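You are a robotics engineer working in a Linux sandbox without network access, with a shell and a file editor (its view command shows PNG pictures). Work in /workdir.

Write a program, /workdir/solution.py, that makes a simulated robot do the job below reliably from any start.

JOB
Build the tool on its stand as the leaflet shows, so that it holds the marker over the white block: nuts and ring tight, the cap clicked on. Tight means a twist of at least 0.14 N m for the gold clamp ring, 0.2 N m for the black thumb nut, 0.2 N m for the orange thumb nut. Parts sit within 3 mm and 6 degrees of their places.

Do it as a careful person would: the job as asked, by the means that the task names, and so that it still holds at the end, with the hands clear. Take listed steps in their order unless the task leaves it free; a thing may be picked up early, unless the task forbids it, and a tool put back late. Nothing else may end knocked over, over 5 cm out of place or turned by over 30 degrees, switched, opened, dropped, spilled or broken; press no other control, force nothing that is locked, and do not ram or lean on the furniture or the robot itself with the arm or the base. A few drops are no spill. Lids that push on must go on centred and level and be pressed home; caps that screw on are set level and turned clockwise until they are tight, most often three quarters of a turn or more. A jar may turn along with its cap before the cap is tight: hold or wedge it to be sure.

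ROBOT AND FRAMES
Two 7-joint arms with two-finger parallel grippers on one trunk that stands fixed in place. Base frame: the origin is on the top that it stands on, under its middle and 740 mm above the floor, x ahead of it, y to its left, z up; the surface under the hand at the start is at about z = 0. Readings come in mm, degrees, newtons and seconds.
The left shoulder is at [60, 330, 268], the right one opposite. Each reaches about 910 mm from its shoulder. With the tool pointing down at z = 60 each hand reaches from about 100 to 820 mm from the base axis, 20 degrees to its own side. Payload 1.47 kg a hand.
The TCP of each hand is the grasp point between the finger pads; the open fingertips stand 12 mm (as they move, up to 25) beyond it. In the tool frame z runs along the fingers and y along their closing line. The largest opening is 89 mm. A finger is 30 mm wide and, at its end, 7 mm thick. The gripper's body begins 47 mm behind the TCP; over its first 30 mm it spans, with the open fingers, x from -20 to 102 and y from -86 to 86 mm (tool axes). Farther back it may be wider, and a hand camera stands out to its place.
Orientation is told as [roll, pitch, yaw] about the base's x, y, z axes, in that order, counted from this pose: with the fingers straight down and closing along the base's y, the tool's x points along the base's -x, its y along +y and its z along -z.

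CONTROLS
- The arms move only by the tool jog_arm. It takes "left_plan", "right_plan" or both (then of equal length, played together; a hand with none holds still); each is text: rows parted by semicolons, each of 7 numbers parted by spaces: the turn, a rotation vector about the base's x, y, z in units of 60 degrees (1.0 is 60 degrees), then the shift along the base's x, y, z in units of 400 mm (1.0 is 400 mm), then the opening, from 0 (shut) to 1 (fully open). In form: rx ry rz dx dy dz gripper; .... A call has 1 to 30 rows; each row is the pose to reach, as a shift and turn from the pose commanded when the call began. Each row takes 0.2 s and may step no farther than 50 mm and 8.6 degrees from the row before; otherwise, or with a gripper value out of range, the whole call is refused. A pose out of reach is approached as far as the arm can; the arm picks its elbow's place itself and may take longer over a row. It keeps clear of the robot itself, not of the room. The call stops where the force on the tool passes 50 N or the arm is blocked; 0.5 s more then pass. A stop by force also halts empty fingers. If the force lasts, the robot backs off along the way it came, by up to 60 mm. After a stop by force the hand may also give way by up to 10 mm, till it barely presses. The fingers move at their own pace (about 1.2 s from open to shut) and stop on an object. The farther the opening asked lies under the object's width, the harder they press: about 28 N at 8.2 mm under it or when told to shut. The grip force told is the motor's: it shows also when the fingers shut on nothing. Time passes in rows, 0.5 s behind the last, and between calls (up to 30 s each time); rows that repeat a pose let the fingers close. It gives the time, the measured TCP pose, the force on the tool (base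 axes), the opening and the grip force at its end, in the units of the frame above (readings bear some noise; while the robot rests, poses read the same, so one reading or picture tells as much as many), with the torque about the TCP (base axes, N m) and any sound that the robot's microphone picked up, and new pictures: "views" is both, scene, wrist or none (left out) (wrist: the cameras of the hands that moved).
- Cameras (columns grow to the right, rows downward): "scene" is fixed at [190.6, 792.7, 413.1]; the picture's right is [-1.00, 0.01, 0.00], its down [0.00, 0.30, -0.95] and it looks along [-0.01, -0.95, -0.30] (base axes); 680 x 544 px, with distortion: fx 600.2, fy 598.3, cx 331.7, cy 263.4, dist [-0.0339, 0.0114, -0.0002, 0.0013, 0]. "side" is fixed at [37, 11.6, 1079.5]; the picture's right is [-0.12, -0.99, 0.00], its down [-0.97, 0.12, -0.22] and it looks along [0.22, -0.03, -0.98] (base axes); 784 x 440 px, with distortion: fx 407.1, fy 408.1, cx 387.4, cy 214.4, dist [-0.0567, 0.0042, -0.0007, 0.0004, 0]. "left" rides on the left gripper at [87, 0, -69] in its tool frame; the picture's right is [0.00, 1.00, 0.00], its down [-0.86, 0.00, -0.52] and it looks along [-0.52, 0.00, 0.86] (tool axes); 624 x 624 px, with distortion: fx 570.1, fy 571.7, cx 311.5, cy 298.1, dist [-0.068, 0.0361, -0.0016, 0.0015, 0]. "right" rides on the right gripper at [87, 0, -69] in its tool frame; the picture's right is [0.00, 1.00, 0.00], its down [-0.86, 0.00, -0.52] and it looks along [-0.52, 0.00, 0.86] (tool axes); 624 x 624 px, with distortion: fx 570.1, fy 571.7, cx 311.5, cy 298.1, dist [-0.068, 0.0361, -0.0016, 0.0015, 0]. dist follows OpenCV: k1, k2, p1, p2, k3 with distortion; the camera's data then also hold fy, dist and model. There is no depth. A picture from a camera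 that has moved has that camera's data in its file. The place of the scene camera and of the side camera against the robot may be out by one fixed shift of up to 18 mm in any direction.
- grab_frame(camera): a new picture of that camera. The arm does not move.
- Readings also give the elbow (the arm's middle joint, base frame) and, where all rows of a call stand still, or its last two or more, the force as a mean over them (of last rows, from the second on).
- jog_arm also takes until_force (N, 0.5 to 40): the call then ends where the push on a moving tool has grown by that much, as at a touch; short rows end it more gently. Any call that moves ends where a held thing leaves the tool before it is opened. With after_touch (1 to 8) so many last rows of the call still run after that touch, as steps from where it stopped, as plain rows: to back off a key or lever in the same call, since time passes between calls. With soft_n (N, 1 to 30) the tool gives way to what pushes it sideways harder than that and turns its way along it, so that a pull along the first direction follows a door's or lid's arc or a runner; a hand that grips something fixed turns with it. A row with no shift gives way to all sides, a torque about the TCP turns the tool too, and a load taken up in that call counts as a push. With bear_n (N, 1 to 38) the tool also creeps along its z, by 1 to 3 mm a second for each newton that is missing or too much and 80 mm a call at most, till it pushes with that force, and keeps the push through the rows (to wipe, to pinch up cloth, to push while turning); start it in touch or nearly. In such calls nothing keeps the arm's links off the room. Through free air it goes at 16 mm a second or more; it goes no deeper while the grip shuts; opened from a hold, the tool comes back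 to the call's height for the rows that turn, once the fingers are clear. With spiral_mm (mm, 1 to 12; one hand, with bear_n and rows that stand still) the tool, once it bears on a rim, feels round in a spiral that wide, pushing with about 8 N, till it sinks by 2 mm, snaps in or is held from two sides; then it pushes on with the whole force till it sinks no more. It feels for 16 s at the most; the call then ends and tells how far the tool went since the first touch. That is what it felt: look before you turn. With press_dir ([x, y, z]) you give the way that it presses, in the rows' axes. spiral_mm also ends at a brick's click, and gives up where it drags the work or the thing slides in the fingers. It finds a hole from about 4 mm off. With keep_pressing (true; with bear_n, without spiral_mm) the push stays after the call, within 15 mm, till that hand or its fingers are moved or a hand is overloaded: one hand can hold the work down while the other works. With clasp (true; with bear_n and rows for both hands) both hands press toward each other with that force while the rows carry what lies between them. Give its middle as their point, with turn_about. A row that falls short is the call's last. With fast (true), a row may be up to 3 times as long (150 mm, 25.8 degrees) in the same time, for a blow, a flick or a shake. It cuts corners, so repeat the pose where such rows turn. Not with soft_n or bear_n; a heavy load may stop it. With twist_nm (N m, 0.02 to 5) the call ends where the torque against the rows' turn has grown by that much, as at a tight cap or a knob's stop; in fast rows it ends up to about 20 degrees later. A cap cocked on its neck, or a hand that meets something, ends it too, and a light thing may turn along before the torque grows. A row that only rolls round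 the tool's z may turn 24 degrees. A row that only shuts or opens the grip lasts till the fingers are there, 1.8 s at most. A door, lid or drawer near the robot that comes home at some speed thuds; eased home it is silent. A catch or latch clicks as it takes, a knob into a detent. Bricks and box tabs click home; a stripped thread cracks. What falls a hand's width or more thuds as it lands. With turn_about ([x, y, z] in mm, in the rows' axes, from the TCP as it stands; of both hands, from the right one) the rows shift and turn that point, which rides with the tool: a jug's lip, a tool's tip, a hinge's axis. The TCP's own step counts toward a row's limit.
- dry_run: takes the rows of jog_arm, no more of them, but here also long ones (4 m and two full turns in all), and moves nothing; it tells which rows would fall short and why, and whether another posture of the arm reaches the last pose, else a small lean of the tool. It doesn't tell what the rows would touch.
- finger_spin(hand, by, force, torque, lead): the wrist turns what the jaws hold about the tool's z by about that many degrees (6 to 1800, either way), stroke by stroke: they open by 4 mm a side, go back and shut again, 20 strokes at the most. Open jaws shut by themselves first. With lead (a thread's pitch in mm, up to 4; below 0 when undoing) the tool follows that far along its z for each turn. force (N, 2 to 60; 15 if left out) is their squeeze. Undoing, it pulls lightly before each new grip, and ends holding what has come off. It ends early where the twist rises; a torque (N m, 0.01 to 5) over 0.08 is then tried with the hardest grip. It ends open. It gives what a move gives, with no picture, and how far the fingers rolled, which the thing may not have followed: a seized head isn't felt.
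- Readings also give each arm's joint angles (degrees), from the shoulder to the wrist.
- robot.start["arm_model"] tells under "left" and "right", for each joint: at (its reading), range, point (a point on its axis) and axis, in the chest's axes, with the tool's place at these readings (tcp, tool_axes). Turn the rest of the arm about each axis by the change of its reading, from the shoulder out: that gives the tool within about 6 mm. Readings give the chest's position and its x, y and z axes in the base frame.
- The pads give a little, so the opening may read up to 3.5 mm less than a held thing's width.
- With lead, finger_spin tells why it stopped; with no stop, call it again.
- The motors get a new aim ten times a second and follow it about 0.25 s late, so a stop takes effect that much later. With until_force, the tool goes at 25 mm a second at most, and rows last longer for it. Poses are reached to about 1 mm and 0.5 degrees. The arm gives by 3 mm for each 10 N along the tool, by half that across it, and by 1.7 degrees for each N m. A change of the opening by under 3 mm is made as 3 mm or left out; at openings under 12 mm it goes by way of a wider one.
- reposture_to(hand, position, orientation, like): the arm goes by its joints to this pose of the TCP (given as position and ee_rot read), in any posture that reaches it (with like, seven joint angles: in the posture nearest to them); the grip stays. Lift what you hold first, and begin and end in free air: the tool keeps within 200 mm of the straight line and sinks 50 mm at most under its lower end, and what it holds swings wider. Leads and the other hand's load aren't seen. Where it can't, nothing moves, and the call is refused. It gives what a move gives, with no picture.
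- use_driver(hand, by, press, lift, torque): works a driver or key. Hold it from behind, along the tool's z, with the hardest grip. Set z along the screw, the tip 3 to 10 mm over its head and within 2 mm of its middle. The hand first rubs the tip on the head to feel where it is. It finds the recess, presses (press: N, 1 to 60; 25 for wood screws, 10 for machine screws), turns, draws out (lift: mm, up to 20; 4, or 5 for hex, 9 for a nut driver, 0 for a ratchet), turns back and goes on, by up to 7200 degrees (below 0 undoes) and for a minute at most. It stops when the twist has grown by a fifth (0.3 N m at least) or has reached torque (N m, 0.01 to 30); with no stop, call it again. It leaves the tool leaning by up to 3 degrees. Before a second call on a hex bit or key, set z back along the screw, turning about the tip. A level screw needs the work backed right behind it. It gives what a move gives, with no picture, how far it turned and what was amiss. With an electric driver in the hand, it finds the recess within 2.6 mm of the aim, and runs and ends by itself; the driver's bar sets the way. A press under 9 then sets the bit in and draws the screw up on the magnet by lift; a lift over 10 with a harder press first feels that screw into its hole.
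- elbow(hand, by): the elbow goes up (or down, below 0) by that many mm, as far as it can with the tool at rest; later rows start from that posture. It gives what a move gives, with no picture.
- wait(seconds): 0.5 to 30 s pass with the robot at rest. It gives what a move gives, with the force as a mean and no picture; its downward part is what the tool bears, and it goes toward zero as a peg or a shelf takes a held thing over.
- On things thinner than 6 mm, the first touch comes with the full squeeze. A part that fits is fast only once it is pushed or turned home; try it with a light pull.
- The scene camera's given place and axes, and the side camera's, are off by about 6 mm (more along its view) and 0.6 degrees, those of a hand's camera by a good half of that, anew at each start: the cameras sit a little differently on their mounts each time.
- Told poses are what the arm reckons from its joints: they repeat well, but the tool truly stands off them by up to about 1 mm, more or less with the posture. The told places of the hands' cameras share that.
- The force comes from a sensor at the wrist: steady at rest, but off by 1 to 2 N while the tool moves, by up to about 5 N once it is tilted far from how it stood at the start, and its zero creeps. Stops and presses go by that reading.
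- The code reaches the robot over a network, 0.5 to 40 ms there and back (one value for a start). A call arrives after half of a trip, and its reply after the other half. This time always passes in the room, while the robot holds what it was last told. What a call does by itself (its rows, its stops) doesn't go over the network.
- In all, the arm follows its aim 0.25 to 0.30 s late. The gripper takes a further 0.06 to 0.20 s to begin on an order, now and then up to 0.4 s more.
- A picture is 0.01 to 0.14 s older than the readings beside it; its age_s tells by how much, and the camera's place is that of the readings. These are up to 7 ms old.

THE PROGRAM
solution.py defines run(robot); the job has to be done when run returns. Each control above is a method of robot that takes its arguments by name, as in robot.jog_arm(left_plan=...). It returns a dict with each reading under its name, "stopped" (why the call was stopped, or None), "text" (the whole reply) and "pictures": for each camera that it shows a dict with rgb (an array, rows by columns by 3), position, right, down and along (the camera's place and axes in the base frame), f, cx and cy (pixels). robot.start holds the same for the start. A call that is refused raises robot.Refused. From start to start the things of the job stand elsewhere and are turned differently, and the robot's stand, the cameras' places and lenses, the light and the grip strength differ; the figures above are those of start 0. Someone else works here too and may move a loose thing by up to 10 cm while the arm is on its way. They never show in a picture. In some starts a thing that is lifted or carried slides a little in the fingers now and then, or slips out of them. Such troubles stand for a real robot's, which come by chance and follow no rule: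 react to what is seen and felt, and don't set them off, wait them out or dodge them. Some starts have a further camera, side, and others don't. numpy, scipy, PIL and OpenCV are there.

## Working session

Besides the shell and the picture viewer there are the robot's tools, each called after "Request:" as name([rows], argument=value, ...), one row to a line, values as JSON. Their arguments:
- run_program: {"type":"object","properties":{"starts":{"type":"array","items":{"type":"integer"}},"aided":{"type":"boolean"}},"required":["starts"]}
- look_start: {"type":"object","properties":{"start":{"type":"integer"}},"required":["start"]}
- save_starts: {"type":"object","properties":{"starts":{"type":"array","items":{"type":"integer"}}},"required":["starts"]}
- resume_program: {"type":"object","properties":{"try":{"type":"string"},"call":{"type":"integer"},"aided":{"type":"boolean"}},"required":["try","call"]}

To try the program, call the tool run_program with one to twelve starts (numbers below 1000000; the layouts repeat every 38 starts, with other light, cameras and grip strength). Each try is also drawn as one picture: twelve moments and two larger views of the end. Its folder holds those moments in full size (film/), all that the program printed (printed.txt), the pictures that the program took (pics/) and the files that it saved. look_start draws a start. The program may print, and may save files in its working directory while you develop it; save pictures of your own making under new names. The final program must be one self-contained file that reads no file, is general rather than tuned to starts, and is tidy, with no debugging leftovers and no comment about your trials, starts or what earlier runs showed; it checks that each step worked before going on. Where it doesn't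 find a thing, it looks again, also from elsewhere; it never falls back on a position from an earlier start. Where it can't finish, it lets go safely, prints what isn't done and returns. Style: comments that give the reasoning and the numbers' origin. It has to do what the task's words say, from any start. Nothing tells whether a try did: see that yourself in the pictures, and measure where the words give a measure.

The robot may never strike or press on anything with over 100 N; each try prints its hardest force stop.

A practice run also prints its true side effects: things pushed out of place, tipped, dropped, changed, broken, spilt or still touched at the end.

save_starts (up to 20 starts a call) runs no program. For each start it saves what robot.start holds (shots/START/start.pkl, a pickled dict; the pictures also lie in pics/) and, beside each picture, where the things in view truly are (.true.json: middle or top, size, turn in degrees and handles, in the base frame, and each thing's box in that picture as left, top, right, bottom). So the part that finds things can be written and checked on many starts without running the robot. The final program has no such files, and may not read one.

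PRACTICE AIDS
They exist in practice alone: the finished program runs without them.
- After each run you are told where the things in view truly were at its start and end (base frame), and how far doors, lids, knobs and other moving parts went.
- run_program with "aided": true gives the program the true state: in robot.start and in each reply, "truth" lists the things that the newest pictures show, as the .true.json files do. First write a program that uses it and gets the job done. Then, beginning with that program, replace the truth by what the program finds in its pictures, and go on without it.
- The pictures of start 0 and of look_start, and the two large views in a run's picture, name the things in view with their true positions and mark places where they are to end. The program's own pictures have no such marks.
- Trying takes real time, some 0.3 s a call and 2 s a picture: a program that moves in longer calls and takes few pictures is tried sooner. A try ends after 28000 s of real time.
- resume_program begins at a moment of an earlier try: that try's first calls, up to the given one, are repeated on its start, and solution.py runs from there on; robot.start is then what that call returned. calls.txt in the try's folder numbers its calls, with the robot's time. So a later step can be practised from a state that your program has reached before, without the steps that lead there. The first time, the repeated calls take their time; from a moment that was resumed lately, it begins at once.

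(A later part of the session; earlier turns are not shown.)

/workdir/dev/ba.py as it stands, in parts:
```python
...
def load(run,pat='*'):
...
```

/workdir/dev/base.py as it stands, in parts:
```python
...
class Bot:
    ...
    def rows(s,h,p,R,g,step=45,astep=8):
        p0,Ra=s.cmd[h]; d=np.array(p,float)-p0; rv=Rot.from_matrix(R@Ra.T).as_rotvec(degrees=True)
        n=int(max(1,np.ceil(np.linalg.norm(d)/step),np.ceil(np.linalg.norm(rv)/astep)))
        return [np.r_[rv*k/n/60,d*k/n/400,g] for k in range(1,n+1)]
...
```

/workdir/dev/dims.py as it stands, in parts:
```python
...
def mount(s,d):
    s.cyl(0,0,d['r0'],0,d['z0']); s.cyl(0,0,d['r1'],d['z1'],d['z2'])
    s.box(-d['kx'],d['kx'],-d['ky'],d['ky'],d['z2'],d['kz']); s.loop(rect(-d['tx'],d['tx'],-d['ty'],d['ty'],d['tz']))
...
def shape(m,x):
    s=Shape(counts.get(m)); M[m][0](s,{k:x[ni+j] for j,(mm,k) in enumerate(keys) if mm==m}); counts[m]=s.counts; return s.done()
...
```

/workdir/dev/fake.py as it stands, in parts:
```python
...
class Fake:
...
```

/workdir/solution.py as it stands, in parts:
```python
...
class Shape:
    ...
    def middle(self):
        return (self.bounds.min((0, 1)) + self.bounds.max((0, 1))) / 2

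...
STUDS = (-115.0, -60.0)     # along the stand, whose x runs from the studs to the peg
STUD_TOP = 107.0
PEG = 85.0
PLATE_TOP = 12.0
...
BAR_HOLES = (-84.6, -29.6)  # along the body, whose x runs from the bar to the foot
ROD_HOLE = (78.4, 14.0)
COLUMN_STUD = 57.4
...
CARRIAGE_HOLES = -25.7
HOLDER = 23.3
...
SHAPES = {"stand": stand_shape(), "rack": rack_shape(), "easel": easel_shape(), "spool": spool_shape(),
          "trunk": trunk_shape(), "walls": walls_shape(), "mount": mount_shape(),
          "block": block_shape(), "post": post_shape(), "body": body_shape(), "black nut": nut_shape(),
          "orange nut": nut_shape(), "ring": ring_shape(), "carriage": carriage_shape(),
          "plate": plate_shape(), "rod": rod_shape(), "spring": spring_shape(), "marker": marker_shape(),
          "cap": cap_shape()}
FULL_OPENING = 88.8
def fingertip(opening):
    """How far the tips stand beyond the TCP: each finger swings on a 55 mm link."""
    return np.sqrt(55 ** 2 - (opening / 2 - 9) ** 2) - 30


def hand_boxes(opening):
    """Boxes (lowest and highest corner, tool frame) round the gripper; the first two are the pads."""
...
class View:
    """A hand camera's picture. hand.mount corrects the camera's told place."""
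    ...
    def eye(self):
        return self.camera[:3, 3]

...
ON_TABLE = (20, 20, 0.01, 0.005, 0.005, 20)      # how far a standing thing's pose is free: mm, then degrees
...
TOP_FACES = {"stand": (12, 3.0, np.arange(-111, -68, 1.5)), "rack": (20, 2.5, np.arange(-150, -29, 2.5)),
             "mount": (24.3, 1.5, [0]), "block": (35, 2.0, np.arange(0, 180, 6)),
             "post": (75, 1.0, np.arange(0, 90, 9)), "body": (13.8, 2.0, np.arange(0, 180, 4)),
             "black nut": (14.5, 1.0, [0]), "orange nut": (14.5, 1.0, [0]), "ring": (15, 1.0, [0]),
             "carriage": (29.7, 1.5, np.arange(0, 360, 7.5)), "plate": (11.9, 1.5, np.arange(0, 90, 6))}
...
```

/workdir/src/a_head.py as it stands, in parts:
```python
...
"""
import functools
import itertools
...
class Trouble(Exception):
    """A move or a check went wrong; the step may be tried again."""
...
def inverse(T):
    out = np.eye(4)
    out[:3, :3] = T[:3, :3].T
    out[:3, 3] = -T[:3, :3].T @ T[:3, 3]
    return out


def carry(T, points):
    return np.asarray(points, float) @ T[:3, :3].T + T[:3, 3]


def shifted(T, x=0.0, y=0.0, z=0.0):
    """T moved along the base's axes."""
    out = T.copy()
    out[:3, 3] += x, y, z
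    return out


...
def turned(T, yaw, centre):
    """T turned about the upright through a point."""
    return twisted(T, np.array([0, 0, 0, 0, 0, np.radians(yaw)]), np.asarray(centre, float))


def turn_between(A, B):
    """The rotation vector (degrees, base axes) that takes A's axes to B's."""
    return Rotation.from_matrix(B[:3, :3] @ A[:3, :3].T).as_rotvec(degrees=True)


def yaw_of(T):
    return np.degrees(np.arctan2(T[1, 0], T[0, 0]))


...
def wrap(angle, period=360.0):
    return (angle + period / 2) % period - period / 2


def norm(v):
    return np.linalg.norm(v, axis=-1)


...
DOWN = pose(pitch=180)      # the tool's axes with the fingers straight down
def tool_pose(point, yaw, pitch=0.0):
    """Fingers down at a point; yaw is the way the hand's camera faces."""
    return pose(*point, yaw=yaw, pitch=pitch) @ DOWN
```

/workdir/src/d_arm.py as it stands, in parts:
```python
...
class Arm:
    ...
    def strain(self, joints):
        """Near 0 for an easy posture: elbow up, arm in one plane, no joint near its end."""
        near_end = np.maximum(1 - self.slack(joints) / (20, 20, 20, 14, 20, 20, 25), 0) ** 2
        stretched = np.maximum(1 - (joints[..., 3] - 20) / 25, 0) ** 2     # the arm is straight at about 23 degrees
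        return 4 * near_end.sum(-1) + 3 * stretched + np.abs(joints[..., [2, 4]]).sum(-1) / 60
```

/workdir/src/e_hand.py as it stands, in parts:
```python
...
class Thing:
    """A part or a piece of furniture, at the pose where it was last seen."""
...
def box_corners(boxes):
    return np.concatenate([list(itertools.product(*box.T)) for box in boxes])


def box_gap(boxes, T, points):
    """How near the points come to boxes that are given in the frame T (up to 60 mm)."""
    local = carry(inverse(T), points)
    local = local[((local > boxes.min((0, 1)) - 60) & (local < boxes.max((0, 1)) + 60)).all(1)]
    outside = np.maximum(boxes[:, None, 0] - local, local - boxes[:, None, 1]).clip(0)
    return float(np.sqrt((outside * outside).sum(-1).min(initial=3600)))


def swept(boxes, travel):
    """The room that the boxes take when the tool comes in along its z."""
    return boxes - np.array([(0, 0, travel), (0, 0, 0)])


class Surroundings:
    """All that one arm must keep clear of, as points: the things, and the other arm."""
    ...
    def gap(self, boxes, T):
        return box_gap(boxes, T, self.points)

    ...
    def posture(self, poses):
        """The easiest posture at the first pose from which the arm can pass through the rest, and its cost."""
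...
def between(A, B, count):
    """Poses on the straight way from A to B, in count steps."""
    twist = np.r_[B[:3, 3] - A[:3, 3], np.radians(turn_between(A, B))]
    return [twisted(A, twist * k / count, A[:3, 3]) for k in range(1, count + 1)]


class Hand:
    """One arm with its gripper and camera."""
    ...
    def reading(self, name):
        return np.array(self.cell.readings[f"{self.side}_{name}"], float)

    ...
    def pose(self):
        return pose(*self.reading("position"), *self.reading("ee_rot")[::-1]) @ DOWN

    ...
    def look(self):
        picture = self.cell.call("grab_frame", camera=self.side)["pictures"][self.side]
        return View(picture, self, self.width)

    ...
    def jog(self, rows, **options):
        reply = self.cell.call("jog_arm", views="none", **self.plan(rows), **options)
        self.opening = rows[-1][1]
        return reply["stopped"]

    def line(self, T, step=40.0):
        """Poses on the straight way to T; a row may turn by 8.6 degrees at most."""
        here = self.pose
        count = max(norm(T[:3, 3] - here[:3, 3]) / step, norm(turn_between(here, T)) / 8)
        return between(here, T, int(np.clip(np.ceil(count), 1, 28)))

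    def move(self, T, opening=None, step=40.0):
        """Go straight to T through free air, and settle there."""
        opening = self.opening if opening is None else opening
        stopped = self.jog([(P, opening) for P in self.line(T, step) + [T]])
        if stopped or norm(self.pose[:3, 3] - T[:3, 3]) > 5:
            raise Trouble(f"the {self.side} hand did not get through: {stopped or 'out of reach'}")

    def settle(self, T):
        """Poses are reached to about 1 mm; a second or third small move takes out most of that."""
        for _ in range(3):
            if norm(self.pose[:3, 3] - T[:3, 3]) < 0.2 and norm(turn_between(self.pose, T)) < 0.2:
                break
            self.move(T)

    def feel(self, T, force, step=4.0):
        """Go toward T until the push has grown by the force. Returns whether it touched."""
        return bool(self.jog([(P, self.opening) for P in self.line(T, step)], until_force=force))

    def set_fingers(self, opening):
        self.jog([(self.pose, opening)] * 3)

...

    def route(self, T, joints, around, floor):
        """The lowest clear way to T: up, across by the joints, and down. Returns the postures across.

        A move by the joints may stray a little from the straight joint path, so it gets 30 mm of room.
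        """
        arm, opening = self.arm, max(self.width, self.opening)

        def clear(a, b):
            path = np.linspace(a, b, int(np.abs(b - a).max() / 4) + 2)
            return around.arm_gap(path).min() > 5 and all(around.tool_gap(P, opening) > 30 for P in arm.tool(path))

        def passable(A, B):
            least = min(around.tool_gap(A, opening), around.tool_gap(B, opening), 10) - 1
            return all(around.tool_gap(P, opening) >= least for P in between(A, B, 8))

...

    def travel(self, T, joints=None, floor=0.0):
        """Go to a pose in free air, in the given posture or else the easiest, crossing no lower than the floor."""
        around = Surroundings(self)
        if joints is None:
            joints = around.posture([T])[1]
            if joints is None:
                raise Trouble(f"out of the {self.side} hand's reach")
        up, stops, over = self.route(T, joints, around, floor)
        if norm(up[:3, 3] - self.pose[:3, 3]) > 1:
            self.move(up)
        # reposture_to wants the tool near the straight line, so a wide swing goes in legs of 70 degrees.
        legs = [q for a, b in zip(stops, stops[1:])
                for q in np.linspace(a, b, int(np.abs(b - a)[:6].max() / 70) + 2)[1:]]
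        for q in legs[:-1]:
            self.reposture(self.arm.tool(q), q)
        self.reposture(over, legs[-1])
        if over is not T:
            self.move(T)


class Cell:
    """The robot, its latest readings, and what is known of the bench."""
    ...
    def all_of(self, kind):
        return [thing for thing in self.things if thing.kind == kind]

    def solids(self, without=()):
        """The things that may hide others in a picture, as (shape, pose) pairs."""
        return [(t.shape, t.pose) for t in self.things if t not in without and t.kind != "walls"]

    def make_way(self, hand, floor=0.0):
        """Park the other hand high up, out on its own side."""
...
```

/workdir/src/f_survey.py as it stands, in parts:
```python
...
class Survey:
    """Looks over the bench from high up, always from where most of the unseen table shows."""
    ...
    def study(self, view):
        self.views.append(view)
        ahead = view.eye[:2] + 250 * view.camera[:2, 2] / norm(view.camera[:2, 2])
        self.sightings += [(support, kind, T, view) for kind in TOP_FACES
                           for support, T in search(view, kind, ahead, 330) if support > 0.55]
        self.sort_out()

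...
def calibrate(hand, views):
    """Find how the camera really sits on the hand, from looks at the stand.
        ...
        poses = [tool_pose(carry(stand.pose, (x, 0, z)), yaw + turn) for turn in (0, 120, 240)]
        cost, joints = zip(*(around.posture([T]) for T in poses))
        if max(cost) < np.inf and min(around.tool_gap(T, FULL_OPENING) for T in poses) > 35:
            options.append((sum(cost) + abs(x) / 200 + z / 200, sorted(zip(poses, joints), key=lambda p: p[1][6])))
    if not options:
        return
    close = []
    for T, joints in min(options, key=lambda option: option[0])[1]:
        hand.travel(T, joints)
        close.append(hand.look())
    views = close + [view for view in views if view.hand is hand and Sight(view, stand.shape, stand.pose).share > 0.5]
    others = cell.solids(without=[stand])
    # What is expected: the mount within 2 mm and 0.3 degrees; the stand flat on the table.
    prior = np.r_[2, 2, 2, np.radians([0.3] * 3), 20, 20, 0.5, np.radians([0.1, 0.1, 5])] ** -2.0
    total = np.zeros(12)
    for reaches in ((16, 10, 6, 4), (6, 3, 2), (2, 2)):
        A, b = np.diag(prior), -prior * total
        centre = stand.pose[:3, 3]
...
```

View /workdir/view/a.png

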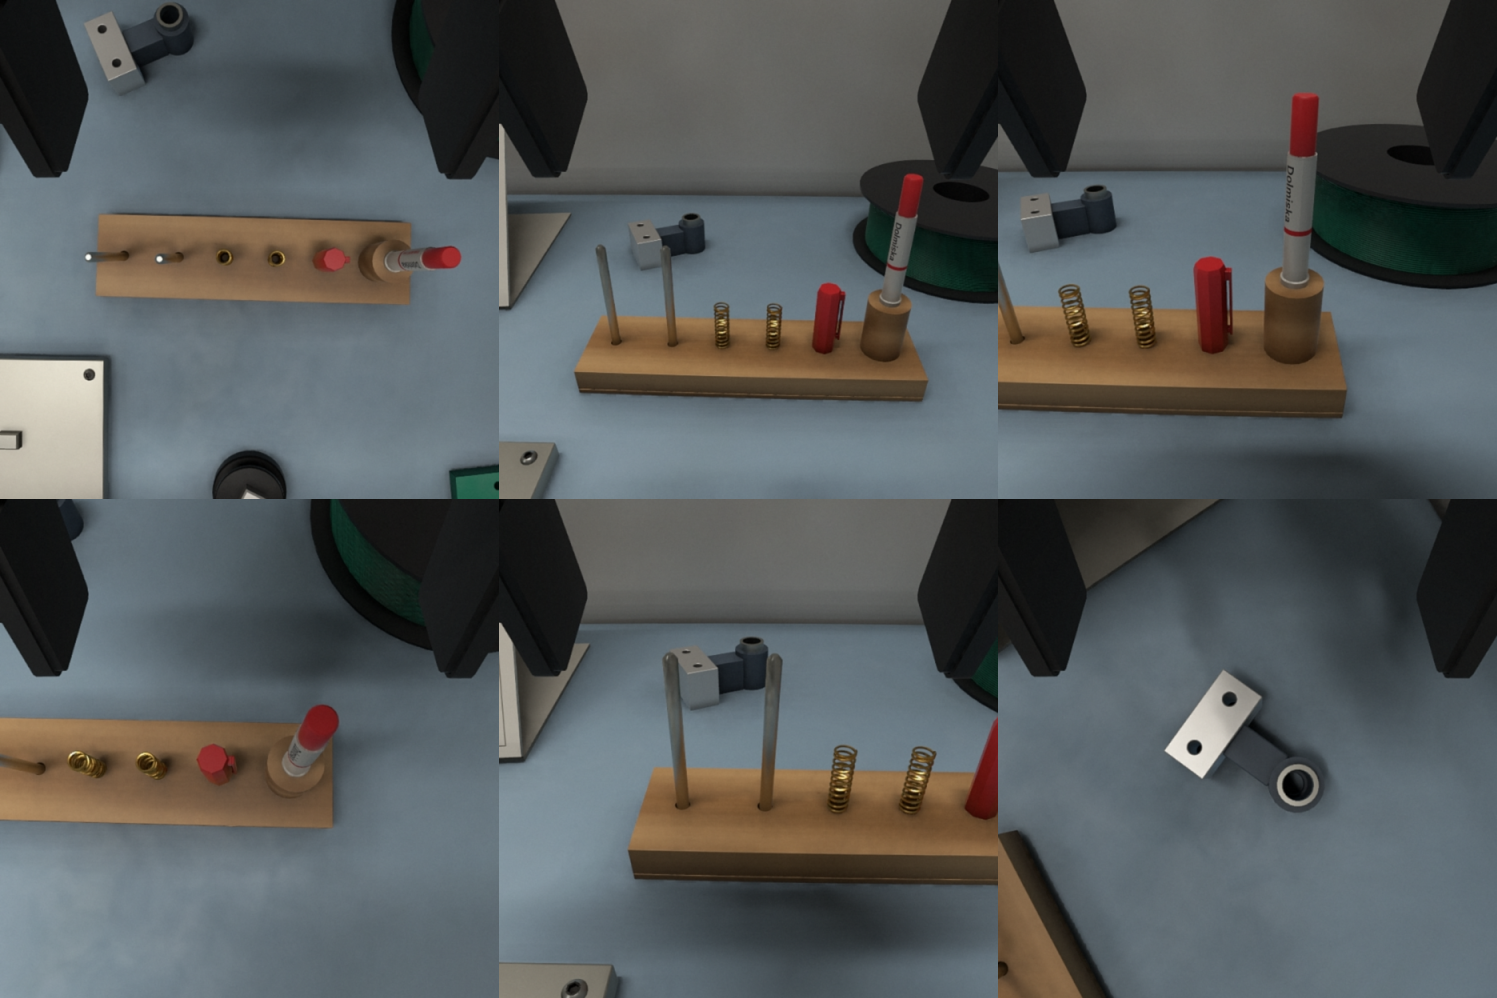

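```bash
cd /workdir; cat > src/g_plan.py <<'EOF'

# ---------------------------------------------------------------- choosing grips

# A way to hold a part: where along it, the fingertips' height over its base, the
# hand's yaws in its frame, and its width between the pads.
Grip = collections.namedtuple("Grip", "x tips yaws width")
ACROSS, SQUARE, ANY = (0, 180), (0, 90, 180, 270), tuple(range(0, 360, 15))
GRIPS = {"mount": [Grip(0, 2.5, ANY, 55.6)],
         "block": [Grip(x, 12, ACROSS, 54) for x in (0, -14, 14)],
         "post": [Grip(0, 48, SQUARE, 24.9)],
         "body": [Grip(18, 22, ACROSS, 17.7)],          # the strut, over the middle of its mass
         "black nut": [Grip(0, 6, (0,), 25.8)],
         "orange nut": [Grip(0, 6, (0,), 25.8)],
         "ring": [Grip(0, 6, (0,), 27)],
         "carriage": [Grip(-21, 18, ACROSS, 47.7)],     # high, so that the palm stays over the rods and the stud
         "plate": [Grip(0, 3, ACROSS, 48), Grip(0, 3, (90, 270), 44)],
         "rod": [Grip(0, 70, (0,), 6)],
         "spring": [Grip(0, 18, (0,), 10.4)],
         "marker": [Grip(0, 72, (0,), 12.2)],
         "cap": [Grip(0, 24, ACROSS, 14)]}              # beside its clip
ROUND = ("black nut", "orange nut", "ring", "rod", "spring", "marker")
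APPROACH = 100.0    # from this far back the camera has the part in the middle of its picture

# A chosen way to take a part: start is the part's pose, hold its pose in the tool frame.
Pick = collections.namedtuple("Pick", "cost hand start hold width opening joints")


def hold_of(grip, yaw, pitch):
    """The part's pose in the tool frame. A leaning pad keeps its low corner at the fingertips' height, near the part's middle."""
    tips = tool_pose((grip.x, 0, grip.tips + 15.5 * abs(np.sin(np.radians(pitch)))), yaw, pitch)
    return inverse(tips @ pose(x=6 * np.sign(pitch), z=-fingertip(grip.width)))


def backed(T, distance):
    return T @ pose(z=-distance)


def crowding(gap):
    """The cost of passing this close to something; 3 mm is what the errors of sight and arm may take."""
    return 4 * (1 - min(gap, 20) / 20) ** 2 if gap >= 3 else np.inf


def take_cost(around, thing, start, hold, opening):
    """The cost of coming in along the tool's z to a part, and leaving with it; and the posture to come from."""
    T = start @ inverse(hold)
    boxes = hand_boxes(opening)
    cost = crowding(min(around.gap(swept(boxes, APPROACH), T),
                        around.gap(thing.shape.bounds, backed(T, 0.7 * APPROACH) @ hold)))
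    if (cost == np.inf or carry(T, box_corners(boxes))[:, 2].min() < 1.5
            or box_gap(swept(boxes, APPROACH), inverse(hold), thing.shape.skin) < 2):
        return np.inf, None
    strain, joints = around.posture([backed(T, APPROACH), T])
    return cost + strain, joints


def picks(hand, thing, pitches, start=None):
    """The best way for a hand to take a thing with each of its grips, cheapest first."""
    around, found = Surroundings(hand, skip=[thing]), []
    start = thing.pose if start is None else start
    starts = [start @ pose(yaw=yaw) for yaw in (ANY if thing.kind in ROUND else (0,))]
    for (rank, grip), pitch in itertools.product(enumerate(GRIPS[thing.kind]), pitches):
        for yaw in grip.yaws:
            hold, options = hold_of(grip, yaw, pitch), []
            for at in starts:
                for spare, penalty in ((16, 0), (9, 1)):
                    cost, joints = take_cost(around, thing, at, hold, grip.width + spare)
                    cost += penalty + 0.2 * rank + abs(pitch) / 10
                    options.append(Pick(cost, hand, at, hold, grip.width, grip.width + spare, joints))
                    if cost < 1:
                        break
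            found.append(min(options, key=lambda pick: pick.cost))
    return sorted((pick for pick in found if pick.cost < np.inf), key=lambda pick: pick.cost)


RELEASE = 8.0       # the fingers let go by 4 mm a side
VIEW_GAP = 40.0     # with this much air under it, a held part doesn't hide its place from the camera


def best_seat(around, step, hold, width):
    """The cheapest of the step's seats for a part held like this, as (cost, seat, posture above it)."""
    options = [(np.inf, None, None)]
    boxes = swept(hand_boxes(width + RELEASE), step.entry + VIEW_GAP)
    for seat in step.seats():
        T = seat @ inverse(hold)
        stops = [T] + [turned(T, yaw, seat[:3, 3]) for yaw in ((30, -30) if step.torque else ())]
        cost = crowding(min(around.gap(boxes, P) for P in stops) + step.leeway)
        if cost < np.inf:
            strain, joints = around.posture([shifted(T, z=step.entry + VIEW_GAP)] + stops)
            options.append((cost + strain, seat, joints))
    return min(options, key=lambda option: option[0])


def direct_pick(hands, thing, step, start=None):
    """The best upright pick from which the same hand can also seat the part; None if there is none."""
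    best = None
    for hand in hands:
        around = Surroundings(hand, skip=[thing])
        for pick in picks(hand, thing, (0,), start):
            if best and pick.cost >= best.cost:
                break
            cost = pick.cost + best_seat(around, step, pick.hold, pick.width)[0]
            if cost < (best.cost if best else np.inf):
                best = pick._replace(cost=cost)
    return best
EOF
sed -i 's/^import functools/import collections\nimport functools/' src/a_head.py
cat > src/h_job.py <<'EOF'

# ---------------------------------------------------------------- handling a part

class Step:
    """One part's place: a pose in the frame of the thing that carries it.

    entry is the height over the seat at which the part first meets its pin or hole.
    """

    def __init__(self, kind, base, place, yaws, entry, torque=0.0, leeway=0.0, drop=0.0):
        self.kind, self.base, self.place, self.yaws = kind, base, place, yaws
        self.entry, self.torque, self.leeway, self.drop = entry, torque, leeway, drop
        self.thing = None

    def seats(self):
        return [self.base.thing.pose @ pose(*self.place, yaw) @ pose(z=self.drop) for yaw in self.yaws]


def leaflet(stand):
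    """The steps in the leaflet's order."""
    base = Step("stand", None, None, None, 0)
    base.thing = stand
    body = Step("body", base, (STUDS[0] - BAR_HOLES[0], 0, 87), (0,), 20)
    rods = [Step("rod", body, (ROD_HOLE[0], side * ROD_HOLE[1], 4), ANY, 20) for side in (-1, 1)]
    carriage = Step("carriage", body, (ROD_HOLE[0] - CARRIAGE_HOLES, 0, 23.8), (0,), 75)
    marker = Step("marker", carriage, (HOLDER, 0, -7), ANY, 43)
    return [Step("mount", base, (PEG, 0, PLATE_TOP), ACROSS, 6),
            Step("block", base, (PEG, 0, PLATE_TOP + 24.3), (0,), 9.5),
            *(Step("post", base, (x, 0, PLATE_TOP), SQUARE, STUD_TOP - PLATE_TOP) for x in STUDS),
            body,
            *(Step("black nut", base, (x, 0, 100.8), ANY, 6.2, torque=0.2) for x in STUDS),
            *rods,
            carriage,
            *(Step("spring", body, (ROD_HOLE[0], side * ROD_HOLE[1], 53.5), ANY, 25, drop=20) for side in (-1, 1)),
            Step("plate", body, (COLUMN_STUD + 11, 0, 88.8), (0,), 19.2),
            Step("orange nut", body, (COLUMN_STUD, 0, 100.7), ANY, 7.3, torque=0.2),
            marker,
            Step("ring", carriage, (HOLDER, 0, 30), ANY, 85, torque=0.14),
            Step("cap", marker, (0, 0, 97), ANY, 25)]


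IN_HAND = (1.5, 0.5, 1.0, 0.3, 1.0, 1.0)    # the pads fix y and two of the turns (tool axes)


def relocate(cell, view, thing):
    """Measure a loose thing again from close by."""
    others = cell.solids(without=[thing])
    if thing.kind in TOP_FACES:
        found = search(view, thing.kind, thing.pose[:2, 3], 30, others=others)
        if not found or found[0][0] < 0.5:
            raise Trouble(f"the {thing.kind} is not where it was")
        thing.pose = found[0][1]
        return
    rack = cell.all_of("rack")[0]
    inside = [t for t in cell.things if t.kind in ("rod", "spring", "cap", "marker") and not t.placed]
    T, support = fit(view, rack.shape, rack.pose, reaches=(16, 10, 6, 3, 2, 2), others=cell.solids(without=[rack]))
    change, rack.pose = T @ inverse(rack.pose), T
    for t in inside:
        t.pose = change @ t.pose
    if thing.kind != "spring":
        thing.pose = fit(view, thing.shape, thing.pose, (2.5, 2.5, 0.05, 3, 3, 0.01) if thing.kind == "rod" else (1, 1, 0.05, 1, 1, 0.01),
                         reaches=(16, 10, 6, 3, 2, 2), others=cell.solids(without=[thing]))[0]


def measure_hold(hand, view, free=IN_HAND):
    thing = hand.load
    T, support = fit(view, thing.shape, view.tool @ hand.hold, free, (10, 6, 4, 3, 2, 2), axes=view.tool)
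    if thing.kind != "spring":
        hand.hold = inverse(view.tool) @ T
    return support


def take(pick, thing):
    hand, cell = pick.hand, pick.hand.cell
    hand.travel(backed(pick.start @ inverse(pick.hold), APPROACH), pick.joints, opening=pick.opening)
    relocate(cell, hand.look(), thing)
    # A round or square part may have been measured in another of its like turns.
    turn = wrap(yaw_of(inverse(thing.pose) @ pick.start))
    period = 1e-6 if thing.kind in ROUND else {"post": 90, "mount": 180}.get(thing.kind, 360)
    thing.pose = thing.pose @ pose(yaw=period * round(turn / period))
    T = thing.pose @ inverse(pick.hold)
    depth = carry(pick.hold, thing.shape.skin)[:, 2].min()
    hand.move(backed(T, fingertip(pick.opening) - depth + 6))
    if hand.feel([T], 8):
        raise Trouble(f"the fingers met something on the way to the {thing.kind}")
    hand.set_fingers(0)
    if not -4.5 < hand.width - pick.width < 2:
        raise Trouble(f"the fingers closed to {hand.width:.0f} mm on the {thing.kind}")
    hand.load, hand.hold = thing, inverse(hand.pose) @ thing.pose
    hand.hold[1, 3] = pick.hold[1, 3]
    measure_hold(hand, hand.look())
    hand.move(backed(hand.pose, APPROACH), step=25)


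def measure_work(cell, view):
    """Measure the stand with all that is on it. This takes out the arm's own error in this posture."""
    stand = cell.all_of("stand")[0]
    work = [t for t in cell.things if t.placed]
    T, support = fit(view, stand.shape, stand.pose, (1.5, 1.5, 0.7, 0.1, 0.1, 0.3), (8, 5, 3, 2),
                     cell.solids(without=[stand] + work), riders=[(t.shape, t.pose) for t in work if t.kind != "spring"])
    change = T @ inverse(stand.pose)
    for thing in [stand] + work:
        thing.pose = change @ thing.pose
    return support


def bring(hand, step, width):
    """Carry the load to just over its place. Returns the seat."""
    cell, thing = hand.cell, hand.load
    cost, seat, joints = best_seat(Surroundings(hand), step, hand.hold, width)
    if seat is None:
        raise Trouble(f"the {hand.side} hand can't seat the {thing.kind}")
    local = inverse(step.base.thing.pose) @ seat
    hand.travel(shifted(seat, z=step.entry + VIEW_GAP) @ inverse(hand.hold), joints)
    view = hand.look()
    measure_hold(hand, view)
    thing.pose = view.tool @ hand.hold
    measure_work(cell, view)
    return step.base.thing.pose @ local


def lower(hand, seat, entry, force=6.0):
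    """Slide the load down its guide. Returns how far over its seat it stopped."""
    def at(height):
        return seat @ pose(z=height) @ inverse(hand.hold)
    hand.settle(at(entry + 2.5))
    heights = np.arange(entry + 1.5, -2.1, -1.0)
    hand.feel([at(h) for h in heights if h > entry - 5 or h < 4], force, step=40)
    return (inverse(seat) @ hand.pose @ hand.hold)[2, 3]


def let_go(hand, width, rise):
    thing = hand.load
    thing.pose = hand.pose @ hand.hold
    hand.set_fingers(width + RELEASE)
    hand.load = None
    hand.move(shifted(hand.pose, z=rise), step=25)


def do_step(cell, step, survey):
    options = [(direct_pick(cell.hands, thing, step), thing) for thing in cell.all_of(step.kind) if not thing.placed]
    options = [option for option in options if option[0]]
    if not options:
        raise Trouble(f"no way to take the {step.kind}")
    pick, thing = min(options, key=lambda option: option[0].cost)
    hand = pick.hand
    cell.make_way(hand)
    if not hand.calibrated:
        calibrate(hand, survey.views)
    take(pick, thing)
    seat = bring(hand, step, pick.width)
    height = lower(hand, seat, step.entry)
    log("height", height, "force", hand.reading("force"))
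    if step.torque:
        screw(hand, step, pick.width)
    let_go(hand, pick.width, step.entry + VIEW_GAP + 20)
    thing.pose, thing.placed, step.thing = seat @ pose(z=-step.drop), True, thing
    view = hand.look()
    measure_work(cell, view)
    fit(view, thing.shape, thing.pose, (0.5, 0.5, 3, 2, 2, 2), (10, 6, 4, 3, 2, 2), cell.solids(without=[thing]))


def screw(hand, step, width):
    raise Trouble("screw")
EOF
python - <<'EOF'
p='/workdir/src/e_hand.py'; s=open(p).read()
s=s.replace('''    def line(self, T, step=40.0):
        """Poses on the straight way to T; a row may turn by 8.6 degrees at most."""
        here = self.pose
        count = max(norm(T[:3, 3] - here[:3, 3]) / step, norm(turn_between(here, T)) / 8)
        return between(here, T, int(np.clip(np.ceil(count), 1, 28)))
''','''    def rows(self, stops, step):
        """Poses on the straight ways from stop to stop; a row may turn by 8.6 degrees at most."""
        poses = [self.pose]
        for T in stops:
            count = max(norm(T[:3, 3] - poses[-1][:3, 3]) / step, norm(turn_between(poses[-1], T)) / 8)
            poses += between(poses[-1], T, int(np.clip(np.ceil(count), 1, 28)))
        return poses[1:]
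''')
s=s.replace("for P in self.line(T, step) + [T]]","for P in self.rows([T], step) + [T]]")
s=s.replace('''    def feel(self, T, force, step=4.0):
        """Go toward T until the push has grown by the force. Returns whether it touched."""
        return bool(self.jog([(P, self.opening) for P in self.line(T, step)], until_force=force))
''','''    def feel(self, stops, force, step=4.0):
        """Go through the stops until the push has grown by the force. Returns whether it touched."""
        return bool(self.jog([(P, self.opening) for P in self.rows(stops, step)], until_force=force))
''')
s=s.replace("def travel(self, T, joints=None, floor=0.0):","def travel(self, T, joints=None, floor=0.0, opening=None):")
s=s.replace("def route(self, T, joints, around, floor):","def route(self, T, joints, around, floor, opening):")
s=s.replace("        arm, opening = self.arm, max(self.width, self.opening)\n","        arm = self.arm\n")
s=s.replace('''        up, stops, over = self.route(T, joints, around, floor)
        if norm(up[:3, 3] - self.pose[:3, 3]) > 1:
            self.move(up)
''','''        opening = self.opening if opening is None else opening
        up, stops, over = self.route(T, joints, around, floor, max(self.width, opening))
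        if norm(up[:3, 3] - self.pose[:3, 3]) > 1:
            self.move(up)
        if abs(opening - self.opening) > 1:
            self.set_fingers(opening)
''')
s=s.replace("self.jog([(self.pose, opening)] * 3)","self.jog([(self.pose, opening)] * 2)")
open(p,'w').write(s)
p='/workdir/src/f_survey.py'; s=open(p).read()
s=s.replace("        hand.travel(T, joints)\n","        hand.travel(T, joints, opening=FULL_OPENING)\n")
open(p,'w').write(s)
EOF
cat > dev/hooks.py <<'EOF'

# ---- development hooks
import pickle, time, base64, traceback, sys
np.set_printoptions(precision=2, suppress=True, linewidth=220)
class D: n = 0; cell = None; file = None; fits = []; t0 = time.time(); depth = 0
def log(*a):
    if D.file is None: D.file = open('log.txt', 'w')
    print(*[round(float(x), 2) if isinstance(x, (float, np.floating)) else x for x in a], file=D.file, flush=True)
_call = Cell.call
def _logged_call(self, control, **k):
    D.cell = self
    try: r = _call(self, control, **k)
    except Trouble as e:
        D.n += 1; log('  #%d' % D.n, control, 'REFUSED', e); raise
    D.n += 1
    side = k.get('hand') or k.get('camera') or ('left' if 'left_plan' in k else 'right')
    if control == 'grab_frame': log('  #%d look %s' % (D.n, side)); return r
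    extra = {a: b for a, b in k.items() if not a.endswith('_plan') and a not in ('views', 'hand', 'position', 'orientation', 'like')}
    if control == 'dry_run': log('  #%d dry' % D.n, r['text'][:200]); return r
    known = ('time_s', 'chest', 'left_', 'right_')
    more = [l for l in r['text'].split('\n') if l and not l.startswith(known) and 'joints allow' not in l]
    log('  #%d t%.0f/%.0f %s %s' % (D.n, r['time_s'], time.time() - D.t0, control[:3], side[0]), len(k.get(side + '_plan', '').split(';')), extra or '', r[side + '_position'], r[side + '_ee_rot'],
        'F', r[side + '_force'], 'M', r[side + '_torque'], 'w', r[side + '_grip_width'], r[side + '_gripper_force'], *more)
    return r
Cell.call = _logged_call
_look = Hand.look
def _numbered_look(self):
    v = _look(self); v.n = D.n; return v
Hand.look = _numbered_look
KIND = {id(s): k for k, s in SHAPES.items()}
_fit = fit
def fit(view, shape, T, free=ON_TABLE, reaches=(6, 4, 3, 2, 2), others=(), axes=None, riders=()):
    R, s = _fit(view, shape, T, free, reaches, others, axes, riders)
    who = sys._getframe(1).f_code.co_name
    if who not in ('search', '<listcomp>'):
        A = (np.eye(4) if axes is None else axes)[:3, :3]
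        log('    fit', who, KIND.get(id(shape)), 'sup %.2f' % s, 'd', A.T @ (carry(R, shape.middle) - carry(T, shape.middle)), A.T @ turn_between(T, R))
        D.fits.append(dict(n=getattr(view, 'n', 0), side=view.hand.side, mount=view.hand.mount.copy(), opening=view.opening, who=who, kind=KIND.get(id(shape)), T0=T, T=R, sup=s, free=free, axes=axes, reaches=reaches,
                           riders=[(KIND.get(id(a)), b) for a, b in riders], others=[(KIND.get(id(a)), b) for a, b in others]))
    return R, s
_search = search
def search(view, kind, around, radius, count=4, others=()):
    r = _search(view, kind, around, radius, count, others)
    if radius < 300:
        log('    search', kind, radius, [(round(float(s), 2), (T[:2, 3] - around).round(1).tolist()) for s, T in r])
        for s, T in r[:1]: D.fits.append(dict(n=getattr(view, 'n', 0), side=view.hand.side, mount=view.hand.mount.copy(), opening=view.opening, who='search', kind=kind, T0=T, T=T, sup=s, riders=[], others=[(KIND.get(id(a)), b) for a, b in others]))
    return r
def snapshot(cell, steps, name):
    st = dict(n=D.n, things=[{k: v for k, v in t.__dict__.items() if k != 'shape'} for t in cell.things],
              hands=[dict(mount=h.mount, calibrated=h.calibrated, opening=h.opening, hold=h.hold, load=cell.things.index(h.load) if h.load else None) for h in cell.hands],
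              steps=[cell.things.index(s.thing) if s.thing else None for s in steps], model=D.model)
    pickle.dump(st, open('state_%s.pkl' % name, 'wb')); pickle.dump(D.fits, open('fits.pkl', 'wb'))
def restore(robot, st):
    robot.start['arm_model'] = st['model']; cell = Cell(robot); cell.things = []
    for d in st['things']:
        t = Thing(d['kind'], d['pose']); t.__dict__.update(d); cell.things.append(t)
    for h, d in zip(cell.hands, st['hands']):
        h.__dict__.update(d); h.load = None if d['load'] is None else cell.things[d['load']]
    steps = leaflet(cell.all_of('stand')[0])
    for s, k in zip(steps, st['steps']): s.thing = None if k is None else cell.things[k]
    D.n = st['n']; D.model = st['model']
    return cell, steps
EOF
cat > dev/r1.py <<'EOF'

def run(robot):
    steps = []
    try:
        if STATE:
            cell, steps = restore(robot, pickle.loads(base64.b64decode(STATE))); survey = Survey(cell)
        else:
            D.model = robot.start['arm_model']; cell = Cell(robot); survey = Survey(cell); survey.run()
            steps = leaflet(cell.all_of('stand')[0])
            for t in cell.things: log(t.kind, t.pose[:3, 3], yaw_of(t.pose))
        for k, step in enumerate(steps[:LAST]):
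            if step.thing: continue
            snapshot(cell, steps, k); log('STEP', k, step.kind, 'at call', D.n)
            do_step(cell, step, survey)
    except Exception as e:
        log(traceback.format_exc()); print('ENDED', repr(e))
    if steps: snapshot(cell, steps, 'end')
    for h in cell.hands: log(h.side, h.mount[:3, 3], turn_between(np.eye(4), h.mount))
EOF
cat > dev/mk.py <<'EOF'
"""mk.py runner [last] [state.pkl]"""
import sys,glob,base64,ast,pickle
src=''.join(open(f).read() for f in sorted(glob.glob('/workdir/src/[a-y]_*.py')))+open('/workdir/dev/hooks.py').read()
last=int(sys.argv[2]) if len(sys.argv)>2 else 99
st=base64.b64encode(open(sys.argv[3],'rb').read()).decode() if len(sys.argv)>3 else ''
if st: print('resume at call',pickle.load(open(sys.argv[3],'rb'))['n'])
src+=f'\nLAST={last}\nSTATE={st!r}\n'+open('/workdir/dev/'+sys.argv[1]).read()
ast.parse(src); open('/workdir/solution.py','w').write(src)
EOF
cat > dev/t8.py <<'EOF'
"""offline planning check: the nominal pipeline on survey data"""
from fake import *
import lib,time
np.set_printoptions(precision=2,suppress=True,linewidth=200)
for run in sys.argv[1:]:
    i=int(run.split('start')[1]); cell=Cell(Fake(i)); f=f'/tmp/things_{run}.pkl'
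    if not os.path.exists(f):
        S=Survey(cell)
        for n,(h,p) in enumerate(pickle.load(open(f'runs/{run}/survey.pkl','rb'))): S.study(View(p,cell.hands[h=='right'],88.8))
        pickle.dump([(t.kind,t.pose) for t in cell.things],open(f,'wb'))
    cell.things=[Thing(*a) for a in pickle.load(open(f,'rb'))]
    for h in cell.hands: cell.make_way(h)
    for step in leaflet(cell.all_of('stand')[0]):
        t=time.time(); opts=[(direct_pick(cell.hands,th,step),th) for th in cell.all_of(step.kind) if not th.placed]
        good=[o for o in opts if o[0]]
        if good:
            p,th=min(good,key=lambda o:o[0].cost); c,seat,q=best_seat(Surroundings(p.hand,[th]),step,p.hold,p.width)
            print(step.kind,p.hand.side,round(p.cost,2),round(c,2),p.opening,p.joints.round(),q.round(),'seat yaw',round(yaw_of(inverse(cell.all_of('stand')[0].pose)@seat@inverse(p.hold)@DOWN)),round(time.time()-t,1))
        else:
            th=opts[0][1]; print(step.kind,'NONE',th.pose[:2,3],[(p.hand.side,round(p.cost,1)) for h in cell.hands for p in picks(h,th,(0,-15,15,-30,30))[:2]],round(time.time()-t,1)); seat=step.seats()[0]
        th.pose=seat@pose(z=-step.drop); th.placed=True; step.thing=th
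EOF
python dev/t8.py 006_start0 006_start15
```

```text
mount left 5.05 2.52 71.6 [ 65.  52.  17.  58. -14.  72.  -8.] [ 64.  23.  -0. 113.   0.  45.  94.] seat yaw -60 1.9
block left 1.42 0.33 70 [ 86.   2.  -0. 131.   0.  47.  67.] [ 64.  17.   0. 114.   0.  49. 154.] seat yaw 0 0.2
post left 0.42 0.42 40.9 [ 29. -14.  -0. 141.   0.  53. -14.] [ 50. -20.   0. 138.   0.  62. 140.] seat yaw 0 0.6
post left 3.78 0.42 40.9 [  -5.  -42.   33.  157. -156.  -62.  -77.] [ 55. -11.   0. 130.   0.  61. 145.] seat yaw 0 0.3
body right 0.0 0.0 33.7 [ 68.  39.   0.  75.   0.  66. -23.] [ 50. -19.  -0. 142.  -0.  57. 140.] seat yaw 180 0.1
black nut left 1.84 1.84 41.8 [ 52.  21.  -0. 106.   0.  53.  31.] [ 50. -17.  -0. 143.   0.  54. -10.] seat yaw -150 3.5
black nut NONE [384.52  11.78] [('left', 0.1), ('left', 2.3), ('right', 0.3), ('right', 2.3)] 4.6
rod NONE [ 430.81 -238.17] [('left', 0.0), ('left', 1.7), ('right', 0.0), ('right', 2.2)] 4.6
rod NONE [ 429.75 -278.15] [('left', 1.5), ('left', 1.7), ('right', 0.0), ('right', 1.6)] 4.2
carriage right 2.16 1.88 63.7 [ 10.  17.   0. 110.  -0.  53.  77.] [ 42. -32.  -0. 140.  -0.  72. 132.] seat yaw 180 0.1
spring NONE [ 428.81 -313.14] [('left', 2.0), ('left', 2.0), ('right', 0.0), ('right', 2.4)] 4.6
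spring NONE [ 427.88 -348.13] [('left', 2.5), ('left', 3.2), ('right', 0.5), ('right', 4.0)] 2.7
plate right 1.8 0.92 64 [-45. -37.  -0. 167.  -0.  50.  39.] [ 44. -30.  -0. 139.  -0.  71. 134.] seat yaw 180 0.1
orange nut left 1.84 1.84 41.8 [ 74. -13.   0. 148.   0.  45.  10.] [ 61.   1.  -0. 110.   0.  69.   1.] seat yaw -150 2.0
marker right 0.0 0.0 28.2 [-14. -17.  -0. 136.  -0.  61.   2.] [ 36. -38.  -0. 141.  -0.  77. -54.] seat yaw 0 0.7
ring NONE [ 152.4  -202.41] [('left', 1.9), ('left', 2.0), ('right', 3.2), ('right', 3.4)] 4.0
cap right 2.22 1.98 30 [ -8. -15.  -0. 142.  -0.  52.  83.] [ 36. -38.  -0. 136.   0.  82.   6.] seat yaw -60 0.6
mount left 3.05 3.05 71.6 [59. 33.  0. 88.  0. 58. -9.] [ 71.  28.   0. 105.  -0.  47. 116.] seat yaw -45 1.5
block right 2.93 2.9 70 [-50. -17.  -0. 151.  -0.  46. -55.] [ 94. -81. -59. 167. -58.  88.  -7.] seat yaw 0 0.2
post right 0.42 0.42 40.9 [ 60.  50.  -0.  52.   0.  78. -16.] [ 61. -18.   0. 137.   0.  61. -29.] seat yaw 0 0.4
post left 4.9 0.42 40.9 [  55.  -48.  -31.  160.  155.  -66. -114.] [ 65.  -7.  -0. 126.   0.  61. -25.] seat yaw 180 0.2
body right 0.61 0.0 33.7 [ 74.  -4.   0. 136.   0.  48.  71.] [ 51. -35.   0. 154.   0.  61. -39.] seat yaw 0 0.1
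black nut right 1.84 1.84 41.8 [ 57.  18.   0. 110.   0.  52. 108.] [ 61. -15.   0. 141.   0.  54. -44.] seat yaw 15 2.6
black nut NONE [ 17.32 202.27] [('left', 3.9), ('left', 4.1), ('right', 3.8), ('right', 3.8)] 3.3
rod NONE [ 360.86 -321.2 ] [('left', 1.7), ('left', 1.7), ('right', 0.0), ('right', 1.9)] 4.6
rod NONE [ 349.04 -359.41] [('left', 1.6), ('left', 1.7), ('right', 0.0), ('right', 1.6)] 3.9
carriage right 5.24 1.88 63.7 [ 75. -65. -52. 163. 132. -76. -32.] [ 41. -49.  -0. 149.  -0.  79. 131.] seat yaw 180 0.1
spring NONE [ 338.7  -392.85] [('left', 3.1), ('left', 3.2), ('right', 0.0), ('right', 2.1)] 4.1
spring NONE [ 328.37 -426.29] [('left', 4.0), ('left', 4.0), ('right', 0.5), ('right', 2.7)] 2.5
plate right 5.93 1.17 60 [  58.  -43.   34.  166. -152.  -55.  136.] [  44.  -46.   -0.  149.   -0.   77. -136.] seat yaw 90 0.1
orange nut right 2.83 1.84 41.8 [ 76.  13.   0. 117.  -0.  50. -59.] [ 46. -45.  -0. 147.   0.  77. -59.] seat yaw 15 2.1
marker right 0.0 0.0 28.2 [-34. -34.   0. 149.   0.  65. -47.] [ 32. -55.   0. 149.   0.  85. 122.] seat yaw 180 0.8
ring NONE [ 495.19 -358.6 ] [('left', 6.1), ('left', 6.1), ('right', 0.0), ('right', 1.7)] 2.9
cap right 2.22 1.98 30 [-27. -33.   0. 157.   0.  56.  80.] [ 32. -53.  -0. 144.  -0.  90. 137.] seat yaw 165 0.6
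```

```bash
cd /workdir; python - <<'EOF'
p='src/g_plan.py'; s=open(p).read()
s=s.replace('''[Grip(0, 6, (0,), 25.8)],
         "orange''','''[Grip(0, 7, (0,), 25.8)],
         "orange''')
s=s.replace('''"rod": [Grip(0, 70, (0,), 6)],''','''"rod": [Grip(x, 70, (0,), 6) for x in (-7, 7)],            # off the pads' middle, to clear the column''')
s=s.replace('''"spring": [Grip(0, 18, (0,), 10.4)],''','''"spring": [Grip(x, 18, (0,), 10.4) for x in (-6, 6)],''')
s=s.replace("cost = crowding(min(around.gap(boxes, P) for P in stops) + step.leeway)","cost = crowding(min(around.gap(boxes, P) for P in stops) + 2 + step.leeway) / 2   # a place is known closely")
open(p,'w').write(s)
p='src/h_job.py'; s=open(p).read()
s=s.replace("ANY, 25, drop=20)","ANY, 35, drop=10)").replace("ANY, 85, torque=0.14)","ANY, 85, torque=0.14, leeway=2)")
open(p,'w').write(s)
p='src/d_arm.py'; s=open(p).read()
s=s.replace("np.abs(joints[..., [2, 4]]).sum(-1) / 60","((joints[..., [2, 4]] / 50) ** 2).sum(-1)")
open(p,'w').write(s)
EOF
python dev/t8.py 006_start0; python dev/mk.py r1.py 6
```

```text
mount left 3.18 0.96 71.6 [ 65.  52.  17.  58. -14.  72.  -8.] [ 64.  23.  -0. 113.   0.  45.  94.] seat yaw -60 1.3
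block left 1.22 0.12 70 [ 86.   2.  -0. 131.   0.  47.  67.] [ 64.  17.   0. 114.   0.  49. 154.] seat yaw 0 0.2
post left 0.1 0.1 40.9 [ 28. -14.   0. 141.   0.  53.  76.] [ 50. -20.   0. 138.   0.  62. 140.] seat yaw 0 0.7
post left 9.01 0.1 40.9 [ -35.  -62.   43.  161. -142.  -77. -107.] [ 55. -11.   0. 130.   0.  61. 145.] seat yaw 0 0.3
body right 0.0 0.0 33.7 [ 68.  39.   0.  75.   0.  66. -23.] [ 50. -19.  -0. 142.  -0.  57. 140.] seat yaw 180 0.1
black nut left 0.56 0.56 41.8 [ 52.  21.  -0. 105.   0.  53.  31.] [ 50. -17.  -0. 143.   0.  54. -25.] seat yaw -165 3.7
black nut left 1.39 1.25 41.8 [ 44.   5.  -0. 129.   0.  47.  47.] [ 55.  -8.  -0. 135.   0.  54. -35.] seat yaw 180 1.3
rod left 0.51 0.51 22 [ 57.  45.  -0.  56.   0.  79. 145.] [ 64.   5.   0. 108.   0.  67. -41.] seat yaw 165 3.1
rod right 0.78 0.78 22 [  8. -15.  -0. 138.  -0.  57.  -5.] [ 40. -29.  -0. 141.  -0.  68. 100.] seat yaw -150 1.4
carriage right 0.96 0.68 63.7 [ 10.  17.   0. 110.  -0.  53.  77.] [ 42. -32.  -0. 140.  -0.  72. 132.] seat yaw 180 0.1
spring right 1.05 1.01 26.4 [   4.  -15.   -0.  144.   -0.   51. -100.] [ 20. -37.  19. 141.  12.  75. 153.] seat yaw 150 2.2
spring right 0.93 0.9 26.4 [ -2. -15.  -0. 144.  -0.  51. -90.] [ 40. -29.  -0. 138.  -0.  72. 100.] seat yaw -150 1.0
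plate right 1.17 0.28 64 [-45. -37.  -0. 167.  -0.  50.  39.] [ 44. -30.  -0. 139.  -0.  71. 134.] seat yaw 180 0.1
orange nut left 0.67 0.67 41.8 [ 74. -13.   0. 148.   0.  45.  10.] [ 61.   1.   0. 110.   0.  69. -29.] seat yaw 180 2.0
marker right 0.0 0.0 28.2 [-14. -17.  -0. 136.  -0.  61.   2.] [ 36. -38.  -0. 141.  -0.  77. -54.] seat yaw 0 0.8
ring right 9.83 1.28 43 [150. -71. -55. 166. 128. -80. -28.] [ 36. -38.  -0. 139.  -0.  79.  -9.] seat yaw -45 1.6
cap right 0.97 0.73 30 [ -8. -15.  -0. 142.  -0.  52.  83.] [ 36. -38.  -0. 136.   0.  82.   6.] seat yaw -60 0.6
```

Request:
run_program(starts=[0])

```text
start 0: the program ran to its end; ended at 79 s after 36 calls; force stops 0; side effects: none; picture: runs/007_start0/film.png
truly, at the start (base frame, mm): block mount middle [251.0, -329.0, 17.0], turned -27.0 degrees; white sample block middle [76.0, -109.0, 21.0], turned 161.0 degrees; profile post middle [388.0, 150.0, 38.0], turned -132.0 degrees; profile post middle [155.0, 217.0, 38.0], turned 3.0 degrees; tool body middle [297.0, 252.0, 54.0], turned 91.0 degrees; guide rod middle [426.0, -237.0, 52.0], turned -91.0 degrees; coil spring middle [426.0, -311.0, 37.0], turned -91.0 degrees; guide rod middle [425.0, -277.0, 52.0], turned -91.0 degrees; coil spring middle [425.0, -346.0, 37.0], turned -91.0 degrees; marker carriage middle [590.0, -248.0, 18.0], turned -66.0 degrees; green spring plate middle [242.0, -509.0, 6.0], turned -84.0 degrees; tracing marker middle [424.0, -421.0, 84.0], turned -91.0 degrees; black thumb nut middle [381.0, 13.0, 8.0], turned 177.0 degrees; black thumb nut middle [397.0, -104.0, 8.0], turned -133.0 degrees; orange thumb nut middle [159.0, -12.0, 8.0], turned 122.0 degrees; gold clamp ring middle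 [151.0, -204.0, 8.0], turned 133.0 degrees
truly, at the end (base frame, mm): block mount middle [251.0, -329.0, 17.0], turned -27.0 degrees; white sample block middle [76.0, -109.0, 21.0], turned 161.0 degrees; profile post middle [388.0, 150.0, 38.0], turned -132.0 degrees; profile post middle [155.0, 217.0, 38.0], turned 3.0 degrees; tool body middle [297.0, 252.0, 54.0], turned 91.0 degrees; guide rod middle [426.0, -237.0, 52.0], turned -91.0 degrees; coil spring middle [426.0, -311.0, 37.0], turned -91.0 degrees; guide rod middle [425.0, -277.0, 52.0], turned -91.0 degrees; coil spring middle [425.0, -346.0, 37.0], turned -91.0 degrees; marker carriage middle [590.0, -248.0, 18.0], turned -66.0 degrees; green spring plate middle [242.0, -509.0, 6.0], turned -84.0 degrees; tracing marker middle [424.0, -421.0, 84.0], turned -91.0 degrees; black thumb nut middle [381.0, 13.0, 8.0], turned 177.0 degrees; black thumb nut middle [397.0, -104.0, 8.0], turned -133.0 degrees; orange thumb nut middle [159.0, -12.0, 8.0], turned 122.0 degrees; gold clamp ring middle [151.0, -204.0, 8.0], turned 133.0 degrees
ENDED Trouble('no clear way for the left hand')
```

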